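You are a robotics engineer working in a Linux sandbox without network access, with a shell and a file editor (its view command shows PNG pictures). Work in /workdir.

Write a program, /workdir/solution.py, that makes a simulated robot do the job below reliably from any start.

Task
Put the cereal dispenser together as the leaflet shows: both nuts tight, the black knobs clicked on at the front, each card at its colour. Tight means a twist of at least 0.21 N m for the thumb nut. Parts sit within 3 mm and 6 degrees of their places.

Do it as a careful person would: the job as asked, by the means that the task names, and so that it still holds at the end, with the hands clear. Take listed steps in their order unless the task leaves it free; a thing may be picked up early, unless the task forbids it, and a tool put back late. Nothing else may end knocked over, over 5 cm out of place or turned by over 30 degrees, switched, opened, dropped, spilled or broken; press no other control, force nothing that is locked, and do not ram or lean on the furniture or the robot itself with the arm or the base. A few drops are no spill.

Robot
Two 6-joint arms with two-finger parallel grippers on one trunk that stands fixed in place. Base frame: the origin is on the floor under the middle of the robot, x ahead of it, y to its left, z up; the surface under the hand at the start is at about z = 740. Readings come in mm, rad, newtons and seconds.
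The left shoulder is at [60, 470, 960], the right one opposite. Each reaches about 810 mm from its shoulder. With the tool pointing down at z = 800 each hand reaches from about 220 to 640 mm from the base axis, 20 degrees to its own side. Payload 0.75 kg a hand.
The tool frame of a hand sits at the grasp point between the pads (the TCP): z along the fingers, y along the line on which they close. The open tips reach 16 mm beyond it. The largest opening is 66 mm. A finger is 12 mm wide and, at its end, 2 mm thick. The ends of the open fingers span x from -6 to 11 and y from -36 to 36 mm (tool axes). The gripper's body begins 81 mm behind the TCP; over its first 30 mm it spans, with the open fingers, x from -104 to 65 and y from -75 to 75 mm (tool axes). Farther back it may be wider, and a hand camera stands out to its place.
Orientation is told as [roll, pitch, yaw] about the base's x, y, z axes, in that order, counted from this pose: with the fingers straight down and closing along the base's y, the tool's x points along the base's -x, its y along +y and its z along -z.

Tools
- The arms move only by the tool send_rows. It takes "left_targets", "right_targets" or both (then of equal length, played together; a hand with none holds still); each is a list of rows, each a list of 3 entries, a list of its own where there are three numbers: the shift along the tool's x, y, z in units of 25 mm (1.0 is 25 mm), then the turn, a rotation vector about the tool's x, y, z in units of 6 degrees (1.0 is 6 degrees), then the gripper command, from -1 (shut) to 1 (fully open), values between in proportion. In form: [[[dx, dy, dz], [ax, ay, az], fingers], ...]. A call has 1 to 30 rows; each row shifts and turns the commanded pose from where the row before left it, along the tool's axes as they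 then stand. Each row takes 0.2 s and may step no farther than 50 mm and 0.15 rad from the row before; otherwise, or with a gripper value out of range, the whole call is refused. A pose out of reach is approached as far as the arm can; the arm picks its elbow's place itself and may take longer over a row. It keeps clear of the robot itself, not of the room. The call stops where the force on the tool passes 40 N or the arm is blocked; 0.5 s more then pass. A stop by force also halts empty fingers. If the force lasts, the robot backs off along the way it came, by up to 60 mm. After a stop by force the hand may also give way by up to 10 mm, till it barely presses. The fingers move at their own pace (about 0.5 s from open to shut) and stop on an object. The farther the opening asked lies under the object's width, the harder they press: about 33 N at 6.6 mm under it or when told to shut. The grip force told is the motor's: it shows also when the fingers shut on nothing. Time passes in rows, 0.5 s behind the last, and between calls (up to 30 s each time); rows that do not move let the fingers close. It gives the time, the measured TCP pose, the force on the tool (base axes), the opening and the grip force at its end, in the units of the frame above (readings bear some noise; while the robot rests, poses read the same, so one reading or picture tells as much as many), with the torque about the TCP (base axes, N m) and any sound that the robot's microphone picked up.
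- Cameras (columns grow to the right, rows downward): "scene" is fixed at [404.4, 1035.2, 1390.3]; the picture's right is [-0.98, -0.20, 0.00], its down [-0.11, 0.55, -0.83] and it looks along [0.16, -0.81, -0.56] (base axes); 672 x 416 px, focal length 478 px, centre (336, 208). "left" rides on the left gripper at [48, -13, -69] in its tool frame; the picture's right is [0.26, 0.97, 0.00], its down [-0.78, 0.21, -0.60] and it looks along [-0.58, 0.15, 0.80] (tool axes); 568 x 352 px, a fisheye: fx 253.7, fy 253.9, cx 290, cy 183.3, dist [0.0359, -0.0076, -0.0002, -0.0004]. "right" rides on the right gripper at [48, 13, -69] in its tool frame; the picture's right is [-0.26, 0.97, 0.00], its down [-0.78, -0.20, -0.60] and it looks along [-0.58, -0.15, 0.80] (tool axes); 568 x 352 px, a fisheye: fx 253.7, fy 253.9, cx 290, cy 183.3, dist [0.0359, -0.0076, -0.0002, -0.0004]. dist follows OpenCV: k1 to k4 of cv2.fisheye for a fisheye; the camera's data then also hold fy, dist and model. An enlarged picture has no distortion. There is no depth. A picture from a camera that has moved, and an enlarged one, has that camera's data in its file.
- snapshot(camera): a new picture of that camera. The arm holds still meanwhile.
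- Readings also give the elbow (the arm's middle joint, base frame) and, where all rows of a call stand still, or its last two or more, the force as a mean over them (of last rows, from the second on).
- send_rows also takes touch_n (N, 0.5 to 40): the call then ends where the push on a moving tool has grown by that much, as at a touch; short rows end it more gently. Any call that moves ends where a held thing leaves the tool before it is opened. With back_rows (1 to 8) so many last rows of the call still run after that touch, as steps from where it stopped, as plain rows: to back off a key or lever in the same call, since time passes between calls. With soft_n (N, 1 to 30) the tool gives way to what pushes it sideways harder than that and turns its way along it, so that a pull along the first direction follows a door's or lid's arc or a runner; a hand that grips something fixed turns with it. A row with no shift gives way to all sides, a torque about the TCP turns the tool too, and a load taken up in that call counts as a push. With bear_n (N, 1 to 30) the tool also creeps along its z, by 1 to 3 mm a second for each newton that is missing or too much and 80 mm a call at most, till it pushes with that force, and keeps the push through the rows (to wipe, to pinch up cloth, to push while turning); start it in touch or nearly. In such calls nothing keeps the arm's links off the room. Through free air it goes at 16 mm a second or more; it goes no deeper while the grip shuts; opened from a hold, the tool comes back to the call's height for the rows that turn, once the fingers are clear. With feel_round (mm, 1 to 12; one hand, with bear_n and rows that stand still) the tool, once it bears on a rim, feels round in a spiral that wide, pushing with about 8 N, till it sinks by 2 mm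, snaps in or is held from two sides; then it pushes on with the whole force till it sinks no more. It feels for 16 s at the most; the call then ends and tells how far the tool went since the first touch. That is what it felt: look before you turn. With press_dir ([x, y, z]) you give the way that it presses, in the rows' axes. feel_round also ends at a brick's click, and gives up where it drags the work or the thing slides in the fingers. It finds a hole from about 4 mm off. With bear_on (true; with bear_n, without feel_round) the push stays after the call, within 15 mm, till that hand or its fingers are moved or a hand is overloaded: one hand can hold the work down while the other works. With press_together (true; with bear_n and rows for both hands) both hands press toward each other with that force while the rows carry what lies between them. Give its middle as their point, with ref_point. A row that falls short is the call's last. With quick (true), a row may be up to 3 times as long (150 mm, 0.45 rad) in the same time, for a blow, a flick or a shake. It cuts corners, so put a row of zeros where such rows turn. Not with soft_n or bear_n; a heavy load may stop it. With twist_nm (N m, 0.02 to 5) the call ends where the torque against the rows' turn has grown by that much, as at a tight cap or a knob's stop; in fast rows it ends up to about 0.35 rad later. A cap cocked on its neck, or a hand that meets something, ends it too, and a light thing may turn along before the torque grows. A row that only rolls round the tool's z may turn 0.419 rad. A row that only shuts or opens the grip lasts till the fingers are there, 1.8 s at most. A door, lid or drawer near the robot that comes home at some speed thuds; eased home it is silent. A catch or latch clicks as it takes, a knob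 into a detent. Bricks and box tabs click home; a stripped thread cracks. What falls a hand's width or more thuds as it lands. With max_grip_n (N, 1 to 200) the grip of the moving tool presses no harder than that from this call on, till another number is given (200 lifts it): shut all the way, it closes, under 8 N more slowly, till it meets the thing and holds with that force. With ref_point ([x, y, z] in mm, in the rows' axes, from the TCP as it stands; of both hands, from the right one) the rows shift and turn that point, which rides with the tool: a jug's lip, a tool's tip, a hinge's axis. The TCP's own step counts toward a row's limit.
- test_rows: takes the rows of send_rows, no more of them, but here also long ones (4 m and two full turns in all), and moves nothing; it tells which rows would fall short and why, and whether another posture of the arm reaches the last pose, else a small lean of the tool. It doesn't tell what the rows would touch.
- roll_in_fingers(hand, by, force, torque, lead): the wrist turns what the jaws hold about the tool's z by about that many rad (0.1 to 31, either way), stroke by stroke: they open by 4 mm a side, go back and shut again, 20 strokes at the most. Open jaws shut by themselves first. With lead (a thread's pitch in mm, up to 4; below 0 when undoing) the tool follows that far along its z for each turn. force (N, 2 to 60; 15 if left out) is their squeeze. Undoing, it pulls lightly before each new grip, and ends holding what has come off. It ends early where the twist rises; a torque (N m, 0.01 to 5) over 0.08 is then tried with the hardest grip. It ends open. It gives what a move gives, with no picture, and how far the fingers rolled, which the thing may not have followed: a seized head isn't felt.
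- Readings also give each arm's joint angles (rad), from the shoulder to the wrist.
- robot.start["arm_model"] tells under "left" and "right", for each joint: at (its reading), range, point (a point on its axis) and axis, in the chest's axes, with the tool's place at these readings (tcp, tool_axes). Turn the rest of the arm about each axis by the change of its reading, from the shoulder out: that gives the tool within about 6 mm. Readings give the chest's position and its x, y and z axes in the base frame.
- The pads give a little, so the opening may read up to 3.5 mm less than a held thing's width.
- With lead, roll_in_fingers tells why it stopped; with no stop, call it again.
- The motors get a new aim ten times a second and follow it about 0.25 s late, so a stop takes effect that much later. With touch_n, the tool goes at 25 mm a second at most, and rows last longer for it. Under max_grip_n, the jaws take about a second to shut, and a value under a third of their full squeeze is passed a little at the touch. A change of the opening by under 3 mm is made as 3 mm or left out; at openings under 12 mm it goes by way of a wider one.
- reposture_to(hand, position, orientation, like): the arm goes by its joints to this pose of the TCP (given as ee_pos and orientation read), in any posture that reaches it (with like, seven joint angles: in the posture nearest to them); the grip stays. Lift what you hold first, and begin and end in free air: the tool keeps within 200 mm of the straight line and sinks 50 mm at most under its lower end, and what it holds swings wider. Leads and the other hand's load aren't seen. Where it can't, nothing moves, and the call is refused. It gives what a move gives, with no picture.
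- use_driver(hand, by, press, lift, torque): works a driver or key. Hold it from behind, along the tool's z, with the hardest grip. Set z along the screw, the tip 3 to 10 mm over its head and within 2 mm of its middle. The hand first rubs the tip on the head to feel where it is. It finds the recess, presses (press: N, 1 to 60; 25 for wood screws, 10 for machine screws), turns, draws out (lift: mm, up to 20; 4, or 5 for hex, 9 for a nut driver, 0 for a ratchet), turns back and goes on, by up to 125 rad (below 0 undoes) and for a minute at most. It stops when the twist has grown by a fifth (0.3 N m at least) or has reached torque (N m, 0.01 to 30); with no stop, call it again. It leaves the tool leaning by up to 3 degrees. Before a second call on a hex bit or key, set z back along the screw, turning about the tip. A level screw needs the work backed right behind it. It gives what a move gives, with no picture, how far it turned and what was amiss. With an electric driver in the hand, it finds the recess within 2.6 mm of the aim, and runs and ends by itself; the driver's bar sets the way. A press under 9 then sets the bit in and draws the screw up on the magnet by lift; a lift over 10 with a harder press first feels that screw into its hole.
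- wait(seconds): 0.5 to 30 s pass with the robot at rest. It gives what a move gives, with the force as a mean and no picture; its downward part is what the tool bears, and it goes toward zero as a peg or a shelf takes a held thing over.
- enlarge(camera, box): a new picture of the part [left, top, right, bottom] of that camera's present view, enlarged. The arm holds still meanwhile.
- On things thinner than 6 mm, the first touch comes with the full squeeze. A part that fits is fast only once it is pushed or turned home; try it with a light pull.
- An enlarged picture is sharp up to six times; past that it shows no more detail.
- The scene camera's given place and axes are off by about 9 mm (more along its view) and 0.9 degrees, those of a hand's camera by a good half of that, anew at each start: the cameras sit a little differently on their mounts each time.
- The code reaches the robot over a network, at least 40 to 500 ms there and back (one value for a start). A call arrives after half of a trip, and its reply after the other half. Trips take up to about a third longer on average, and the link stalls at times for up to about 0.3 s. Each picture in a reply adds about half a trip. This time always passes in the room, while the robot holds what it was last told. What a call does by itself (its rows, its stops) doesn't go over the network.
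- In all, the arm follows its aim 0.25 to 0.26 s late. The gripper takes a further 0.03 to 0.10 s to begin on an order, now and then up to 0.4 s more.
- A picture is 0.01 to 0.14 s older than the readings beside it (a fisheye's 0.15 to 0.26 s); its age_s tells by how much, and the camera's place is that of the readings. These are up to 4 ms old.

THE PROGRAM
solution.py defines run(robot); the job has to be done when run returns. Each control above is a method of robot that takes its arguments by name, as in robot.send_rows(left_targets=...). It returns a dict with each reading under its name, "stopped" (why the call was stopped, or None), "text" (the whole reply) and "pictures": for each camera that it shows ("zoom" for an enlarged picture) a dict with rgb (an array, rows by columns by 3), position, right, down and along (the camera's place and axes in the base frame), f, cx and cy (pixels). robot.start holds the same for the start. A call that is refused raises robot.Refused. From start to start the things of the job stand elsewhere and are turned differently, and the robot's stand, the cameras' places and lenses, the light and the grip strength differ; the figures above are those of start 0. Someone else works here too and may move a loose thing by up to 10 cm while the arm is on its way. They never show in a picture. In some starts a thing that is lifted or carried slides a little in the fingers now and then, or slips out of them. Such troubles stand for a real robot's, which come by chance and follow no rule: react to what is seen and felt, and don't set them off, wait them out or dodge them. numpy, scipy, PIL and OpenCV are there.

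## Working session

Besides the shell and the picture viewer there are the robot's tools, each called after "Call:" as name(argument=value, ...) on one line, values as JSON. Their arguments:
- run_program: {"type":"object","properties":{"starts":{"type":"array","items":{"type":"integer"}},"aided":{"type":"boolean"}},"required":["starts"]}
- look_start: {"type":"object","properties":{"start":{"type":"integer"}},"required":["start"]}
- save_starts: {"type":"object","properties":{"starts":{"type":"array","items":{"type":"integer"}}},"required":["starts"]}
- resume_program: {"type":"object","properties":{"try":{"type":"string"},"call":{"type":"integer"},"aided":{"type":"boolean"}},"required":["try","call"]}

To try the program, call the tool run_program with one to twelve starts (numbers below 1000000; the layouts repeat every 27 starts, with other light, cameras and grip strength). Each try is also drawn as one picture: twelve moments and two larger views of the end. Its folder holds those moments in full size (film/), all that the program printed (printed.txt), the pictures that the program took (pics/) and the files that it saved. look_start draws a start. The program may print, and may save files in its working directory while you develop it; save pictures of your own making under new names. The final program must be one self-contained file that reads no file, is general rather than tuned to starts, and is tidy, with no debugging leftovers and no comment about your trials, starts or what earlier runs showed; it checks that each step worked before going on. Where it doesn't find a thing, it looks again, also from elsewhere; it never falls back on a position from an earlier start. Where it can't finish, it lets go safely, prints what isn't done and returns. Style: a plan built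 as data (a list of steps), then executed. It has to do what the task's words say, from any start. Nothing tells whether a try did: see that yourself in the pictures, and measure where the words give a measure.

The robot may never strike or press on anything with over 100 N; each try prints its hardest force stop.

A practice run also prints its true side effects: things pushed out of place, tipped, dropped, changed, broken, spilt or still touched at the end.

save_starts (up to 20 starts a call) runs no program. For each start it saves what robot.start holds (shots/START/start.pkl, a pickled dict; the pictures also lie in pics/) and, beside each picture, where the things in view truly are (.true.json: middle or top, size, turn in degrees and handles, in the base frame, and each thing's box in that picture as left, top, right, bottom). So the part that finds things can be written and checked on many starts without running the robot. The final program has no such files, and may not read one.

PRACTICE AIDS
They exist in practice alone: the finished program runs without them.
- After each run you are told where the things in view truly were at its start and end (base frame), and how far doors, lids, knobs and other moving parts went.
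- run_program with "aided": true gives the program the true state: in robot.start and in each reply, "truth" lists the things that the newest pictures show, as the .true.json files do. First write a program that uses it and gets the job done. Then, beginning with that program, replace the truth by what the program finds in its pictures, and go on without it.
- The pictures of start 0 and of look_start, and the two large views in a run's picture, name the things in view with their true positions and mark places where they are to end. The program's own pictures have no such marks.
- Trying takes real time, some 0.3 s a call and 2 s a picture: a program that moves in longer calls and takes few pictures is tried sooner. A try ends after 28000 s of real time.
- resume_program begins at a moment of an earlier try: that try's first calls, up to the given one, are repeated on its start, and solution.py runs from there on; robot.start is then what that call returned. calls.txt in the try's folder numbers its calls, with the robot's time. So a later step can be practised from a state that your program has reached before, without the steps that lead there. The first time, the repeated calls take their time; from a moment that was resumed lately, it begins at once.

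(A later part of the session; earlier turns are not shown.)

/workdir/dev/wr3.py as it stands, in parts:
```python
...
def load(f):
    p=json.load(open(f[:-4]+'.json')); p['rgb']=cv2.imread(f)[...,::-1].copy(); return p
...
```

Call:
run_program(starts=[108,109,110,111,112,113,114,115,116,117,118,119], aided=true)

```text
start 108: the program ran to its end; ended at 825 s after 470 calls; force stops 0; side effects: none; picture: runs/053_start108/film.png
truly, at the start (base frame, mm): cereal stand middle [657.0, 136.0, 806.0], turned 164.0 degrees; crumb pan middle [319.0, 144.0, 749.0], turned -85.0 degrees; bridge board middle [441.0, 114.0, 746.0], turned -94.0 degrees; cereal chute middle [493.0, 314.0, 782.0], turned -77.0 degrees; paddle wheel middle [368.0, 357.0, 760.0], turned -81.0 degrees; cereal hopper middle [617.0, 316.0, 789.0], turned -171.0 degrees; hopper lid middle [597.0, 456.0, 756.0], turned 24.0 degrees; cereal chute middle [480.0, -99.0, 782.0], turned -95.0 degrees; paddle wheel middle [333.0, -96.0, 760.0], turned -52.0 degrees; cereal hopper middle [594.0, -62.0, 789.0], turned 121.0 degrees; hopper lid middle [742.0, -230.0, 756.0], turned 96.0 degrees; name card middle [390.0, -282.0, 766.0], turned -95.0 degrees; name card middle [438.0, -286.0, 766.0], turned -95.0 degrees; thumb nut middle [382.0, 292.0, 747.0], turned -89.0 degrees; wheel knob middle [480.0, 453.0, 751.0], turned 130.0 degrees; thumb nut middle [309.0, -15.0, 747.0], turned -59.0 degrees
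truly, at the end (base frame, mm): cereal stand middle [425.0, 1.0, 806.0], turned -89.0 degrees; crumb pan middle [418.0, 629.0, 749.0], turned 34.0 degrees; bridge board middle [451.0, 526.0, 746.0], turned 31.0 degrees; cereal chute middle [493.0, 314.0, 782.0], turned -77.0 degrees; paddle wheel middle [368.0, 357.0, 760.0], turned -81.0 degrees; cereal hopper middle [617.0, 316.0, 789.0], turned -171.0 degrees; hopper lid middle [597.0, 456.0, 756.0], turned 24.0 degrees; cereal chute middle [292.0, -123.0, 782.0], turned 1.0 degrees; paddle wheel middle [321.0, 237.0, 760.0], turned 91.0 degrees; cereal hopper middle [306.0, -242.0, 789.0], turned 166.0 degrees; hopper lid middle [742.0, -230.0, 756.0], turned 96.0 degrees; name card middle [390.0, -282.0, 766.0], turned -95.0 degrees; name card middle [438.0, -286.0, 766.0], turned -95.0 degrees; thumb nut middle [382.0, 292.0, 747.0], turned -89.0 degrees; wheel knob middle [480.0, 453.0, 751.0], turned 130.0 degrees; thumb nut middle [309.0, -15.0, 747.0], turned -59.0 degrees

start 109: the program ran to its end; ended at 495 s after 302 calls; force stops 0; side effects: none; picture: runs/053_start109/film.png
truly, at the start (base frame, mm): cereal stand middle [535.0, -70.0, 806.0], turned -90.0 degrees; crumb pan middle [315.0, -88.0, 749.0], turned -87.0 degrees; bridge board middle [402.0, -104.0, 746.0], turned -88.0 degrees; cereal chute middle [596.0, 130.0, 782.0], turned -129.0 degrees; paddle wheel middle [330.0, 159.0, 760.0], turned -59.0 degrees; cereal hopper middle [681.0, -62.0, 789.0], turned 23.0 degrees; hopper lid middle [584.0, 302.0, 756.0], turned 178.0 degrees; cereal chute middle [317.0, -362.0, 782.0], turned -164.0 degrees; paddle wheel middle [381.0, -285.0, 760.0], turned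 -90.0 degrees; cereal hopper middle [713.0, -240.0, 789.0], turned -66.0 degrees; hopper lid middle [616.0, -441.0, 756.0], turned 59.0 degrees; name card middle [461.0, -515.0, 766.0], turned -84.0 degrees; name card middle [509.0, -510.0, 766.0], turned -84.0 degrees; thumb nut middle [310.0, 70.0, 747.0], turned -59.0 degrees; wheel knob middle [447.0, 188.0, 751.0], turned 15.0 degrees; thumb nut middle [292.0, -241.0, 747.0], turned -90.0 degrees
truly, at the end (base frame, mm): cereal stand middle [424.0, -3.0, 806.0], turned -89.0 degrees; crumb pan middle [445.0, -1.0, 756.0], turned -88.0 degrees; bridge board middle [490.0, 272.0, 766.0], turned 29.0 degrees; cereal chute middle [596.0, 130.0, 782.0], turned -129.0 degrees; paddle wheel middle [400.0, 484.0, 760.0], turned -89.0 degrees; cereal hopper middle [681.0, -62.0, 789.0], turned 23.0 degrees; hopper lid middle [584.0, 302.0, 756.0], turned 178.0 degrees; cereal chute middle [317.0, -362.0, 782.0], turned -164.0 degrees; paddle wheel middle [381.0, -285.0, 760.0], turned -90.0 degrees; cereal hopper middle [713.0, -240.0, 789.0], turned -66.0 degrees; hopper lid middle [616.0, -441.0, 756.0], turned 59.0 degrees; name card middle [369.0, 53.0, 769.0], turned -89.0 degrees; name card middle [372.0, -63.0, 769.0], turned -89.0 degrees; thumb nut middle [310.0, 70.0, 747.0], turned -59.0 degrees; wheel knob middle [447.0, 188.0, 751.0], turned 15.0 degrees; thumb nut middle [292.0, -241.0, 747.0], turned -90.0 degrees

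start 110: the program ran to its end; ended at 644 s after 414 calls; force stops 0; side effects: none; picture: runs/053_start110/film.png
truly, at the start (base frame, mm): cereal stand middle [473.0, -111.0, 806.0], turned -91.0 degrees; crumb pan middle [266.0, -140.0, 749.0], turned -97.0 degrees; bridge board middle [361.0, -120.0, 746.0], turned -90.0 degrees; cereal chute middle [625.0, -101.0, 782.0], turned 92.0 degrees; paddle wheel middle [311.0, 129.0, 760.0], turned -91.0 degrees; cereal hopper middle [503.0, 147.0, 789.0], turned -31.0 degrees; hopper lid middle [394.0, 380.0, 756.0], turned 67.0 degrees; cereal chute middle [483.0, -318.0, 782.0], turned 59.0 degrees; paddle wheel middle [317.0, -355.0, 760.0], turned -98.0 degrees; cereal hopper middle [620.0, -346.0, 789.0], turned 38.0 degrees; hopper lid middle [545.0, -496.0, 756.0], turned -167.0 degrees; name card middle [312.0, -493.0, 766.0], turned -94.0 degrees; name card middle [360.0, -497.0, 766.0], turned -94.0 degrees; thumb nut middle [258.0, 38.0, 747.0], turned -87.0 degrees; wheel knob middle [398.0, 135.0, 751.0], turned -6.0 degrees; thumb nut middle [287.0, -279.0, 747.0], turned 13.0 degrees
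truly, at the end (base frame, mm): cereal stand middle [427.0, -3.0, 806.0], turned -88.0 degrees; crumb pan middle [446.0, -3.0, 756.0], turned -88.0 degrees; bridge board middle [448.0, -3.0, 851.0], turned -88.0 degrees; cereal chute middle [625.0, -101.0, 782.0], turned 92.0 degrees; paddle wheel middle [289.0, 229.0, 760.0], turned -120.0 degrees; cereal hopper middle [512.0, 279.0, 789.0], turned -15.0 degrees; hopper lid middle [394.0, 380.0, 756.0], turned 67.0 degrees; cereal chute middle [537.0, -258.0, 782.0], turned 90.0 degrees; paddle wheel middle [317.0, -355.0, 760.0], turned -98.0 degrees; cereal hopper middle [620.0, -346.0, 789.0], turned 38.0 degrees; hopper lid middle [454.0, -342.0, 756.0], turned -135.0 degrees; name card middle [371.0, 54.0, 769.0], turned -89.0 degrees; name card middle [374.0, -63.0, 769.0], turned -88.0 degrees; thumb nut middle [258.0, 38.0, 747.0], turned -87.0 degrees; wheel knob middle [274.0, 113.0, 751.0], turned 9.0 degrees; thumb nut middle [366.0, -207.0, 747.0], turned 19.0 degrees

start 111: the program ran to its end; ended at 468 s after 257 calls; force stops 0; side effects: none; picture: runs/053_start111/film.png
truly, at the start (base frame, mm): cereal stand middle [621.0, -137.0, 806.0], turned 176.0 degrees; crumb pan middle [313.0, -86.0, 749.0], turned -84.0 degrees; bridge board middle [410.0, -100.0, 746.0], turned -95.0 degrees; cereal chute middle [336.0, 237.0, 782.0], turned 100.0 degrees; paddle wheel middle [397.0, 131.0, 760.0], turned -118.0 degrees; cereal hopper middle [529.0, 137.0, 789.0], turned -120.0 degrees; hopper lid middle [484.0, 384.0, 756.0], turned -15.0 degrees; cereal chute middle [519.0, -269.0, 782.0], turned 49.0 degrees; paddle wheel middle [384.0, -328.0, 760.0], turned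 -95.0 degrees; cereal hopper middle [690.0, -310.0, 789.0], turned -73.0 degrees; hopper lid middle [592.0, -519.0, 756.0], turned 136.0 degrees; name card middle [344.0, -462.0, 766.0], turned -64.0 degrees; name card middle [387.0, -441.0, 766.0], turned -64.0 degrees; thumb nut middle [324.0, 53.0, 747.0], turned -95.0 degrees; wheel knob middle [460.0, 242.0, 751.0], turned -132.0 degrees; thumb nut middle [306.0, -260.0, 747.0], turned 66.0 degrees
truly, at the end (base frame, mm): cereal stand middle [428.0, -9.0, 806.0], turned -90.0 degrees; crumb pan middle [567.0, 246.0, 749.0], turned -103.0 degrees; bridge board middle [519.0, -426.0, 746.0], turned -120.0 degrees; cereal chute middle [336.0, 237.0, 782.0], turned 100.0 degrees; paddle wheel middle [347.0, 351.0, 760.0], turned 166.0 degrees; hopper lid middle [484.0, 384.0, 756.0], turned -15.0 degrees; cereal chute middle [519.0, -269.0, 782.0], turned 49.0 degrees; paddle wheel middle [384.0, -328.0, 760.0], turned -95.0 degrees; cereal hopper middle [690.0, -310.0, 789.0], turned -73.0 degrees; hopper lid middle [592.0, -519.0, 756.0], turned 136.0 degrees; name card middle [344.0, -462.0, 766.0], turned -64.0 degrees; name card middle [387.0, -441.0, 766.0], turned -64.0 degrees; thumb nut middle [324.0, 53.0, 747.0], turned -95.0 degrees; wheel knob middle [460.0, 242.0, 751.0], turned -132.0 degrees; thumb nut middle [306.0, -260.0, 747.0], turned 66.0 degrees; wheel knob middle [461.0, -381.0, 751.0], turned -6.0 degrees

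start 112: the program ran to its end; ended at 673 s after 411 calls; force stops 0; side effects: none; picture: runs/053_start112/film.png
truly, at the start (base frame, mm): cereal stand middle [574.0, -85.0, 806.0], turned 1.0 degrees; crumb pan middle [280.0, -130.0, 749.0], turned -90.0 degrees; bridge board middle [368.0, -138.0, 746.0], turned -84.0 degrees; cereal chute middle [450.0, 75.0, 782.0], turned 126.0 degrees; paddle wheel middle [325.0, 91.0, 760.0], turned -85.0 degrees; cereal hopper middle [579.0, 57.0, 789.0], turned -90.0 degrees; hopper lid middle [546.0, 227.0, 756.0], turned 75.0 degrees; cereal chute middle [356.0, -628.0, 782.0], turned 34.0 degrees; paddle wheel middle [331.0, -338.0, 760.0], turned -98.0 degrees; cereal hopper middle [531.0, -363.0, 789.0], turned -147.0 degrees; hopper lid middle [570.0, -574.0, 756.0], turned -167.0 degrees; name card middle [295.0, -485.0, 766.0], turned -75.0 degrees; name card middle [341.0, -473.0, 766.0], turned -75.0 degrees; thumb nut middle [282.0, 157.0, 747.0], turned -113.0 degrees; wheel knob middle [386.0, 174.0, 751.0], turned -70.0 degrees; thumb nut middle [244.0, -273.0, 747.0], turned -104.0 degrees
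truly, at the end (base frame, mm): cereal stand middle [431.0, -11.0, 806.0], turned -89.0 degrees; crumb pan middle [450.0, -10.0, 756.0], turned -89.0 degrees; bridge board middle [670.0, -513.0, 746.0], turned 131.0 degrees; cereal chute middle [453.0, 373.0, 782.0], turned 90.0 degrees; paddle wheel middle [355.0, 360.0, 760.0], turned -105.0 degrees; cereal hopper middle [579.0, 57.0, 789.0], turned -90.0 degrees; hopper lid middle [546.0, 227.0, 756.0], turned 75.0 degrees; cereal chute middle [356.0, -628.0, 782.0], turned 34.0 degrees; paddle wheel middle [331.0, -338.0, 760.0], turned -98.0 degrees; cereal hopper middle [531.0, -363.0, 789.0], turned -147.0 degrees; hopper lid middle [570.0, -574.0, 756.0], turned -167.0 degrees; name card middle [375.0, 46.0, 769.0], turned -89.0 degrees; name card middle [378.0, -70.0, 769.0], turned -89.0 degrees; thumb nut middle [282.0, 157.0, 747.0], turned -113.0 degrees; wheel knob middle [574.0, 363.0, 751.0], turned -24.0 degrees; thumb nut middle [244.0, -273.0, 747.0], turned -104.0 degrees

start 113: the program ran to its end; ended at 803 s after 476 calls; force stops 0; side effects: none; picture: runs/053_start113/film.png
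truly, at the start (base frame, mm): cereal stand middle [567.0, -26.0, 806.0], turned 24.0 degrees; crumb pan middle [255.0, -65.0, 749.0], turned -91.0 degrees; bridge board middle [350.0, -53.0, 746.0], turned -85.0 degrees; cereal chute middle [324.0, 300.0, 782.0], turned 169.0 degrees; paddle wheel middle [347.0, 145.0, 760.0], turned -88.0 degrees; cereal hopper middle [526.0, 172.0, 789.0], turned -71.0 degrees; hopper lid middle [506.0, 399.0, 756.0], turned -41.0 degrees; cereal chute middle [327.0, -309.0, 782.0], turned 107.0 degrees; paddle wheel middle [330.0, -235.0, 760.0], turned -90.0 degrees; cereal hopper middle [544.0, -229.0, 789.0], turned -113.0 degrees; hopper lid middle [597.0, -387.0, 756.0], turned -146.0 degrees; name card middle [414.0, -407.0, 766.0], turned -106.0 degrees; name card middle [460.0, -421.0, 766.0], turned -106.0 degrees; thumb nut middle [259.0, 112.0, 747.0], turned -81.0 degrees; wheel knob middle [427.0, 231.0, 751.0], turned -80.0 degrees; thumb nut middle [247.0, -285.0, 747.0], turned 89.0 degrees
truly, at the end (base frame, mm): cereal stand middle [424.0, 13.0, 806.0], turned -90.0 degrees; crumb pan middle [444.0, 13.0, 756.0], turned -91.0 degrees; bridge board middle [443.0, 13.0, 851.0], turned -90.0 degrees; cereal chute middle [297.0, 531.0, 782.0], turned -75.0 degrees; paddle wheel middle [537.0, 245.0, 760.0], turned -135.0 degrees; cereal hopper middle [525.0, 366.0, 789.0], turned 0.0 degrees; hopper lid middle [310.0, 293.0, 756.0], turned -60.0 degrees; cereal chute middle [327.0, -309.0, 782.0], turned 107.0 degrees; paddle wheel middle [330.0, -235.0, 760.0], turned -90.0 degrees; cereal hopper middle [544.0, -229.0, 789.0], turned -113.0 degrees; hopper lid middle [597.0, -387.0, 756.0], turned -146.0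 degrees; name card middle [371.0, 71.0, 769.0], turned -90.0 degrees; name card middle [370.0, -45.0, 769.0], turned -91.0 degrees; thumb nut middle [259.0, 112.0, 747.0], turned -81.0 degrees; wheel knob middle [407.0, 353.0, 751.0], turned -68.0 degrees; thumb nut middle [268.0, -268.0, 747.0], turned 96.0 degrees

start 114: the program ran to its end; ended at 380 s after 216 calls; force stops 0; side effects: none; picture: runs/053_start114/film.png
truly, at the start (base frame, mm): cereal stand middle [594.0, -126.0, 806.0], turned -29.0 degrees; crumb pan middle [280.0, -107.0, 749.0], turned -90.0 degrees; bridge board middle [371.0, -132.0, 746.0], turned -97.0 degrees; cereal chute middle [302.0, 231.0, 782.0], turned -179.0 degrees; paddle wheel middle [347.0, 114.0, 760.0], turned -98.0 degrees; cereal hopper middle [581.0, 89.0, 789.0], turned 108.0 degrees; hopper lid middle [557.0, 269.0, 756.0], turned -110.0 degrees; cereal chute middle [441.0, -330.0, 782.0], turned -105.0 degrees; paddle wheel middle [318.0, -351.0, 760.0], turned -106.0 degrees; cereal hopper middle [609.0, -371.0, 789.0], turned -82.0 degrees; hopper lid middle [566.0, -542.0, 756.0], turned 97.0 degrees; name card middle [312.0, -477.0, 766.0], turned -86.0 degrees; name card middle [360.0, -473.0, 766.0], turned -86.0 degrees; thumb nut middle [253.0, 85.0, 747.0], turned 97.0 degrees; wheel knob middle [458.0, 102.0, 751.0], turned -65.0 degrees; thumb nut middle [288.0, -265.0, 747.0], turned -82.0 degrees
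truly, at the end (base frame, mm): cereal stand middle [421.0, -5.0, 806.0], turned -88.0 degrees; crumb pan middle [278.0, -105.0, 749.0], turned -91.0 degrees; bridge board middle [450.0, 360.0, 746.0], turned 15.0 degrees; cereal chute middle [302.0, 231.0, 782.0], turned -179.0 degrees; paddle wheel middle [281.0, 147.0, 760.0], turned -104.0 degrees; cereal hopper middle [581.0, 89.0, 789.0], turned 108.0 degrees; hopper lid middle [557.0, 269.0, 756.0], turned -110.0 degrees; cereal chute middle [441.0, -330.0, 782.0], turned -105.0 degrees; paddle wheel middle [318.0, -351.0, 760.0], turned -106.0 degrees; cereal hopper middle [609.0, -371.0, 789.0], turned -82.0 degrees; hopper lid middle [566.0, -542.0, 756.0], turned 97.0 degrees; name card middle [312.0, -477.0, 766.0], turned -86.0 degrees; name card middle [360.0, -473.0, 766.0], turned -86.0 degrees; thumb nut middle [253.0, 85.0, 747.0], turned 97.0 degrees; wheel knob middle [413.0, 243.0, 751.0], turned -22.0 degrees; thumb nut middle [288.0, -265.0, 747.0], turned -82.0 degrees

start 115: the program ran to its end; ended at 589 s after 340 calls; force stops 0; side effects: none; picture: runs/053_start115/film.png
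truly, at the start (base frame, mm): cereal stand middle [486.0, 124.0, 806.0], turned -87.0 degrees; crumb pan middle [284.0, 95.0, 749.0], turned -92.0 degrees; bridge board middle [361.0, 80.0, 746.0], turned -90.0 degrees; cereal chute middle [491.0, 362.0, 782.0], turned 146.0 degrees; paddle wheel middle [341.0, 282.0, 760.0], turned -91.0 degrees; cereal hopper middle [637.0, 115.0, 789.0], turned 12.0 degrees; hopper lid middle [578.0, 478.0, 756.0], turned -90.0 degrees; cereal chute middle [461.0, -115.0, 782.0], turned -94.0 degrees; paddle wheel middle [359.0, -117.0, 760.0], turned -88.0 degrees; cereal hopper middle [564.0, -120.0, 789.0], turned -81.0 degrees; hopper lid middle [529.0, -301.0, 756.0], turned -111.0 degrees; name card middle [369.0, -338.0, 766.0], turned -125.0 degrees; name card middle [408.0, -366.0, 766.0], turned -125.0 degrees; thumb nut middle [251.0, 242.0, 747.0], turned -120.0 degrees; wheel knob middle [397.0, 397.0, 751.0], turned 73.0 degrees; thumb nut middle [250.0, -57.0, 747.0], turned -86.0 degrees
truly, at the end (base frame, mm): cereal stand middle [421.0, 16.0, 806.0], turned -92.0 degrees; crumb pan middle [441.0, 14.0, 756.0], turned -93.0 degrees; bridge board middle [448.0, 425.0, 746.0], turned 67.0 degrees; cereal chute middle [507.0, 350.0, 782.0], turned 110.0 degrees; paddle wheel middle [341.0, 281.0, 760.0], turned -94.0 degrees; cereal hopper middle [637.0, 115.0, 789.0], turned 12.0 degrees; hopper lid middle [578.0, 478.0, 756.0], turned -90.0 degrees; cereal chute middle [428.0, -247.0, 782.0], turned -75.0 degrees; paddle wheel middle [285.0, -105.0, 760.0], turned -45.0 degrees; cereal hopper middle [306.0, -234.0, 789.0], turned -29.0 degrees; hopper lid middle [529.0, -301.0, 756.0], turned -111.0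 degrees; name card middle [369.0, 76.0, 769.0], turned -92.0 degrees; name card middle [365.0, -40.0, 769.0], turned -93.0 degrees; thumb nut middle [251.0, 242.0, 747.0], turned -120.0 degrees; wheel knob middle [377.0, 405.0, 751.0], turned 75.0 degrees; thumb nut middle [250.0, -57.0, 747.0], turned -86.0 degrees

start 116: the program ran to its end; ended at 704 s after 440 calls; force stops 0; side effects: none; picture: runs/053_start116/film.png
truly, at the start (base frame, mm): cereal stand middle [573.0, -50.0, 806.0], turned -86.0 degrees; crumb pan middle [312.0, -59.0, 749.0], turned -83.0 degrees; bridge board middle [418.0, -104.0, 746.0], turned -96.0 degrees; cereal chute middle [338.0, 222.0, 782.0], turned 165.0 degrees; paddle wheel middle [427.0, 102.0, 760.0], turned -75.0 degrees; cereal hopper middle [569.0, 184.0, 789.0], turned -4.0 degrees; hopper lid middle [485.0, 370.0, 756.0], turned 141.0 degrees; cereal chute middle [542.0, -318.0, 782.0], turned 88.0 degrees; paddle wheel middle [378.0, -297.0, 760.0], turned -102.0 degrees; cereal hopper middle [649.0, -290.0, 789.0], turned 159.0 degrees; hopper lid middle [684.0, -454.0, 756.0], turned 98.0 degrees; name card middle [472.0, -424.0, 766.0], turned -94.0 degrees; name card middle [520.0, -427.0, 766.0], turned -94.0 degrees; thumb nut middle [325.0, 80.0, 747.0], turned -82.0 degrees; wheel knob middle [459.0, 201.0, 751.0], turned 60.0 degrees; thumb nut middle [320.0, -212.0, 747.0], turned -104.0 degrees
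truly, at the end (base frame, mm): cereal stand middle [422.0, 3.0, 806.0], turned -87.0 degrees; crumb pan middle [441.0, 3.0, 756.0], turned -87.0 degrees; bridge board middle [443.0, 4.0, 851.0], turned 93.0 degrees; cereal chute middle [338.0, 222.0, 782.0], turned 165.0 degrees; paddle wheel middle [326.0, 337.0, 760.0], turned -75.0 degrees; cereal hopper middle [602.0, 302.0, 789.0], turned -15.0 degrees; hopper lid middle [485.0, 370.0, 756.0], turned 141.0 degrees; cereal chute middle [542.0, -318.0, 782.0], turned 88.0 degrees; paddle wheel middle [459.0, -320.0, 760.0], turned -15.0 degrees; cereal hopper middle [649.0, -290.0, 789.0], turned 159.0 degrees; hopper lid middle [684.0, -454.0, 756.0], turned 98.0 degrees; name card middle [366.0, 58.0, 769.0], turned -88.0 degrees; name card middle [371.0, -57.0, 769.0], turned -87.0 degrees; thumb nut middle [325.0, 80.0, 747.0], turned -82.0 degrees; wheel knob middle [459.0, 201.0, 751.0], turned 60.0 degrees; thumb nut middle [324.0, -207.0, 747.0], turned -113.0 degrees

start 117: the program ran to its end; ended at 455 s after 244 calls; force stops 0; side effects: none; picture: runs/053_start117/film.png
truly, at the start (base frame, mm): cereal stand middle [622.0, -99.0, 806.0], turned -178.0 degrees; crumb pan middle [305.0, -14.0, 749.0], turned -90.0 degrees; bridge board middle [405.0, 11.0, 746.0], turned -91.0 degrees; cereal chute middle [390.0, 280.0, 782.0], turned 176.0 degrees; paddle wheel middle [339.0, 207.0, 760.0], turned -93.0 degrees; cereal hopper middle [570.0, 158.0, 789.0], turned 148.0 degrees; hopper lid middle [527.0, 431.0, 756.0], turned 159.0 degrees; cereal chute middle [477.0, -527.0, 782.0], turned -20.0 degrees; paddle wheel middle [364.0, -238.0, 760.0], turned -79.0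 degrees; cereal hopper middle [557.0, -245.0, 789.0], turned 177.0 degrees; hopper lid middle [635.0, -431.0, 756.0], turned 159.0 degrees; name card middle [323.0, -357.0, 766.0], turned -83.0 degrees; name card middle [371.0, -351.0, 766.0], turned -83.0 degrees; thumb nut middle [316.0, 130.0, 747.0], turned -99.0 degrees; wheel knob middle [467.0, 206.0, 751.0], turned 4.0 degrees; thumb nut middle [367.0, -167.0, 747.0], turned -27.0 degrees
truly, at the end (base frame, mm): cereal stand middle [420.0, 0.0, 806.0], turned -91.0 degrees; crumb pan middle [476.0, -357.0, 749.0], turned 105.0 degrees; bridge board middle [500.0, 316.0, 746.0], turned -30.0 degrees; cereal chute middle [390.0, 280.0, 782.0], turned 176.0 degrees; paddle wheel middle [339.0, 207.0, 760.0], turned -93.0 degrees; cereal hopper middle [283.0, 316.0, 789.0], turned 179.0 degrees; hopper lid middle [527.0, 431.0, 756.0], turned 159.0 degrees; cereal chute middle [477.0, -527.0, 782.0], turned -20.0 degrees; paddle wheel middle [364.0, -238.0, 760.0], turned -79.0 degrees; cereal hopper middle [557.0, -245.0, 789.0], turned 177.0 degrees; hopper lid middle [635.0, -431.0, 756.0], turned 159.0 degrees; name card middle [323.0, -357.0, 766.0], turned -83.0 degrees; name card middle [371.0, -351.0, 766.0], turned -83.0 degrees; thumb nut middle [316.0, 130.0, 747.0], turned -99.0 degrees; wheel knob middle [467.0, 206.0, 751.0], turned 4.0 degrees; thumb nut middle [405.0, -451.0, 747.0], turned -88.0 degrees

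start 118: the program ran to its end; ended at 720 s after 458 calls; force stops 0; side effects: none; picture: runs/053_start118/film.png
truly, at the start (base frame, mm): cereal stand middle [605.0, -141.0, 806.0], turned -26.0 degrees; crumb pan middle [286.0, -121.0, 749.0], turned -91.0 degrees; bridge board middle [393.0, -121.0, 746.0], turned -90.0 degrees; cereal chute middle [430.0, 91.0, 782.0], turned -61.0 degrees; paddle wheel middle [327.0, 79.0, 760.0], turned -87.0 degrees; cereal hopper middle [557.0, 87.0, 789.0], turned -93.0 degrees; hopper lid middle [316.0, 188.0, 756.0], turned -91.0 degrees; cereal chute middle [300.0, -411.0, 782.0], turned 157.0 degrees; paddle wheel middle [332.0, -324.0, 760.0], turned -92.0 degrees; cereal hopper middle [626.0, -359.0, 789.0], turned -90.0 degrees; hopper lid middle [463.0, -543.0, 756.0], turned -141.0 degrees; name card middle [478.0, -385.0, 766.0], turned -112.0 degrees; name card middle [523.0, -403.0, 766.0], turned -112.0 degrees; thumb nut middle [250.0, 23.0, 747.0], turned -85.0 degrees; wheel knob middle [502.0, 178.0, 751.0], turned -99.0 degrees; thumb nut middle [249.0, -272.0, 747.0], turned -24.0 degrees
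truly, at the end (base frame, mm): cereal stand middle [414.0, 11.0, 806.0], turned -87.0 degrees; crumb pan middle [434.0, 10.0, 756.0], turned -87.0 degrees; bridge board middle [452.0, 312.0, 746.0], turned 34.0 degrees; cereal chute middle [418.0, -242.0, 782.0], turned -14.0 degrees; paddle wheel middle [272.0, 78.0, 760.0], turned -120.0 degrees; cereal hopper middle [562.0, 244.0, 789.0], turned -134.0 degrees; hopper lid middle [269.0, 196.0, 756.0], turned -119.0 degrees; cereal chute middle [300.0, -411.0, 782.0], turned 157.0 degrees; paddle wheel middle [332.0, -324.0, 760.0], turned -92.0 degrees; cereal hopper middle [626.0, -359.0, 789.0], turned -90.0 degrees; hopper lid middle [463.0, -543.0, 756.0], turned -141.0 degrees; name card middle [358.0, 65.0, 769.0], turned -87.0 degrees; name card middle [363.0, -50.0, 769.0], turned -88.0 degrees; thumb nut middle [250.0, 23.0, 747.0], turned -85.0 degrees; wheel knob middle [439.0, 243.0, 751.0], turned -171.0 degrees; thumb nut middle [249.0, -272.0, 747.0], turned -24.0 degrees

start 119: the program ran to its end; ended at 734 s after 404 calls; force stops 1, the hardest at 40 N; side effects: none; picture: runs/053_start119/film.png
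truly, at the start (base frame, mm): cereal stand middle [644.0, -172.0, 806.0], turned -22.0 degrees; crumb pan middle [314.0, -181.0, 749.0], turned -88.0 degrees; bridge board middle [424.0, -150.0, 746.0], turned -90.0 degrees; cereal chute middle [473.0, 48.0, 782.0], turned -99.0 degrees; paddle wheel middle [371.0, 85.0, 760.0], turned -60.0 degrees; cereal hopper middle [603.0, 99.0, 789.0], turned -18.0 degrees; hopper lid middle [600.0, 255.0, 756.0], turned 135.0 degrees; cereal chute middle [320.0, -474.0, 782.0], turned 74.0 degrees; paddle wheel middle [344.0, -391.0, 760.0], turned -92.0 degrees; cereal hopper middle [628.0, -422.0, 789.0], turned -62.0 degrees; hopper lid middle [691.0, -586.0, 756.0], turned -127.0 degrees; name card middle [457.0, -441.0, 766.0], turned -93.0 degrees; name card middle [505.0, -444.0, 766.0], turned -93.0 degrees; thumb nut middle [301.0, -31.0, 747.0], turned -9.0 degrees; wheel knob middle [487.0, 148.0, 751.0], turned -85.0 degrees; thumb nut middle [317.0, -325.0, 747.0], turned -117.0 degrees
truly, at the end (base frame, mm): cereal stand middle [422.0, -7.0, 806.0], turned -89.0 degrees; crumb pan middle [442.0, -7.0, 756.0], turned -88.0 degrees; bridge board middle [442.0, -6.0, 851.0], turned 91.0 degrees; cereal chute middle [443.0, 266.0, 782.0], turned -120.0 degrees; cereal hopper middle [603.0, 99.0, 789.0], turned -18.0 degrees; hopper lid middle [600.0, 255.0, 756.0], turned 135.0 degrees; cereal chute middle [320.0, -474.0, 782.0], turned 74.0 degrees; paddle wheel middle [344.0, -391.0, 760.0], turned -92.0 degrees; cereal hopper middle [628.0, -422.0, 789.0], turned -62.0 degrees; hopper lid middle [691.0, -586.0, 756.0], turned -127.0 degrees; name card middle [367.0, 50.0, 769.0], turned -89.0 degrees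; name card middle [370.0, -66.0, 769.0], turned -89.0 degrees; thumb nut middle [301.0, -31.0, 747.0], turned -9.0 degrees; wheel knob middle [529.0, 347.0, 751.0], turned -52.0 degrees; thumb nut middle [369.0, -272.0, 747.0], turned -122.0 degrees; wheel knob middle [449.0, -353.0, 751.0], turned 41.0 degrees
```

```bash
cd /workdir && grep -h -B4 "^[A-Za-z]*Error" runs/053_start110/log.txt | cut -c1-170; grep -h "^[A-Za-z]*Error" runs/053_*/log.txt | sort | uniq -c; grep -n "def rest" -A6 src/e_arm.py;  grep -n "def rows" -A16 src/e_arm.py; grep -h "CALL" -B4 runs/053_start119/log.txt | cut -c1-200 | head -12
```

```text
    ~~~~^^^^^^^^^^^^^^^^^^^^^^^^^^^^^^^^^^^^^^^^^^^^^^^^^^^^^^
  File "/workdir/dev/slip.py", line 17, in move
    arm.rest(2); arm.grip(0); p=t.middle; r=arm.robot
    ~~~~~~~~^^^
TypeError: Arm.rest() takes 1 positional argument but 2 were given
     12 TypeError: Arm.rest() takes 1 positional argument but 2 were given
306:    def rest(self):
307-        self.read(self.robot.wait(seconds=0.5))
308-
309:    def restate(self):
310-        """Tell the robot anew where the hand, free in the air, is to be, so that the command is known."""
311-        self.lose_aim()
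312-        self.aim = self.q + self.lead(self.q, self.way)
313-        self.command = self.links(self.aim)[0]
314-        angles = list(Rotation.from_matrix(self.command[:3, :3] @ DOWN).as_euler("xyz"))
315-        self.read(self.robot.reposture_to(hand=self.side, position=list(self.command[:3, 3]), orientation=angles,
202:    def rows(self, aims, opening):
203-        """Rows that take the commanded pose through these joint aims."""
204-        rows = []
205-        for aim in aims:
206-            start, end = self.command, self.links(aim)[0]
207-            length, turn = apart(start, end)
208-            count = max(1, math.ceil(max(length / 49, turn / 0.148)))
209-            for k in range(1, count + 1):
210-                T = blend(start, end, k / count)
211-                D = inv(self.command) @ T
212-                rows.append([list(D[:3, 3] / 25), list(rotvec(D[:3, :3]) / (6 * DEG)), opening / 33 - 1])
213-                self.command = T
214-        self.aim, self.opening = aims[-1], opening
215-        return rows
216-
217-    def send(self, rows, **options):
218-        for first in range(0, len(rows), 30):
[208 418s 472w] drag right 14 50 [392. 103.] [451. 130.]
[209 420s 475w]   dragging [-10.5   2.   -7.5  -1.    0.9   1. ] [ 8. -2.  0.] [-18.1 -20.2   6.4] 13.8
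[210 423s 478w]   dragging [-8.   2.  -9.9 -0.8  1.   1.4] [14. -4.  0.] [-19.  -18.7   5.7] 13.1
[211 425s 480w]   dragging [  0.1   0.7 -12.5  -1.2   1.1   0.9] [14. -4.  0.] [-24.9 -22.2   3.8] 12.2
[212 427s 482w] CALL send_rows stopped in row 3 (right hand): the force on the tool passed its limit at 40 N (the readings are from after the stop); the commanded pose is now the measured one | right 
```

```bash
cd /workdir && sed -i 's/arm.rest(2); arm.grip(0)/arm.read(arm.robot.wait(seconds=2)); arm.grip(0)/' dev/slip.py && grep -n "wait(" dev/slip.py && python3 - <<'E'
import json,glob
f=glob.glob('/workdir/shots/3/pics/*.true.json')[0]
d=json.load(open(f)); print((d if isinstance(d,list) else list(d.values())[0])[0])
E
grep -n "foot_top_z" dev/*.py | head -3 | cut -c1-120
```

```text
17:        arm.read(arm.robot.wait(seconds=2)); arm.grip(0); p=t.middle; r=arm.robot
dev/droptest.py:8:    note(tag,kind.name,t and (t['tilt'],t['foot_top_z'],(np.array(t['centre'][:2])-p).round(),t['centr
dev/harness.py:96:def truth(w,*names): note('truth',*[(t['name'],t['centre'],t['yaw'],t['tilt'],t['foot_top_z']) for t i
dev/lay.py:33:    for t in layout(s): S[t['name']].add((tuple(t['size']),t['tilt'],tuple(t['foot_top_z'])))
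Traceback (most recent call last):
  File "<stdin>", line 3, in <module>
TypeError: 'float' object is not subscriptable
```

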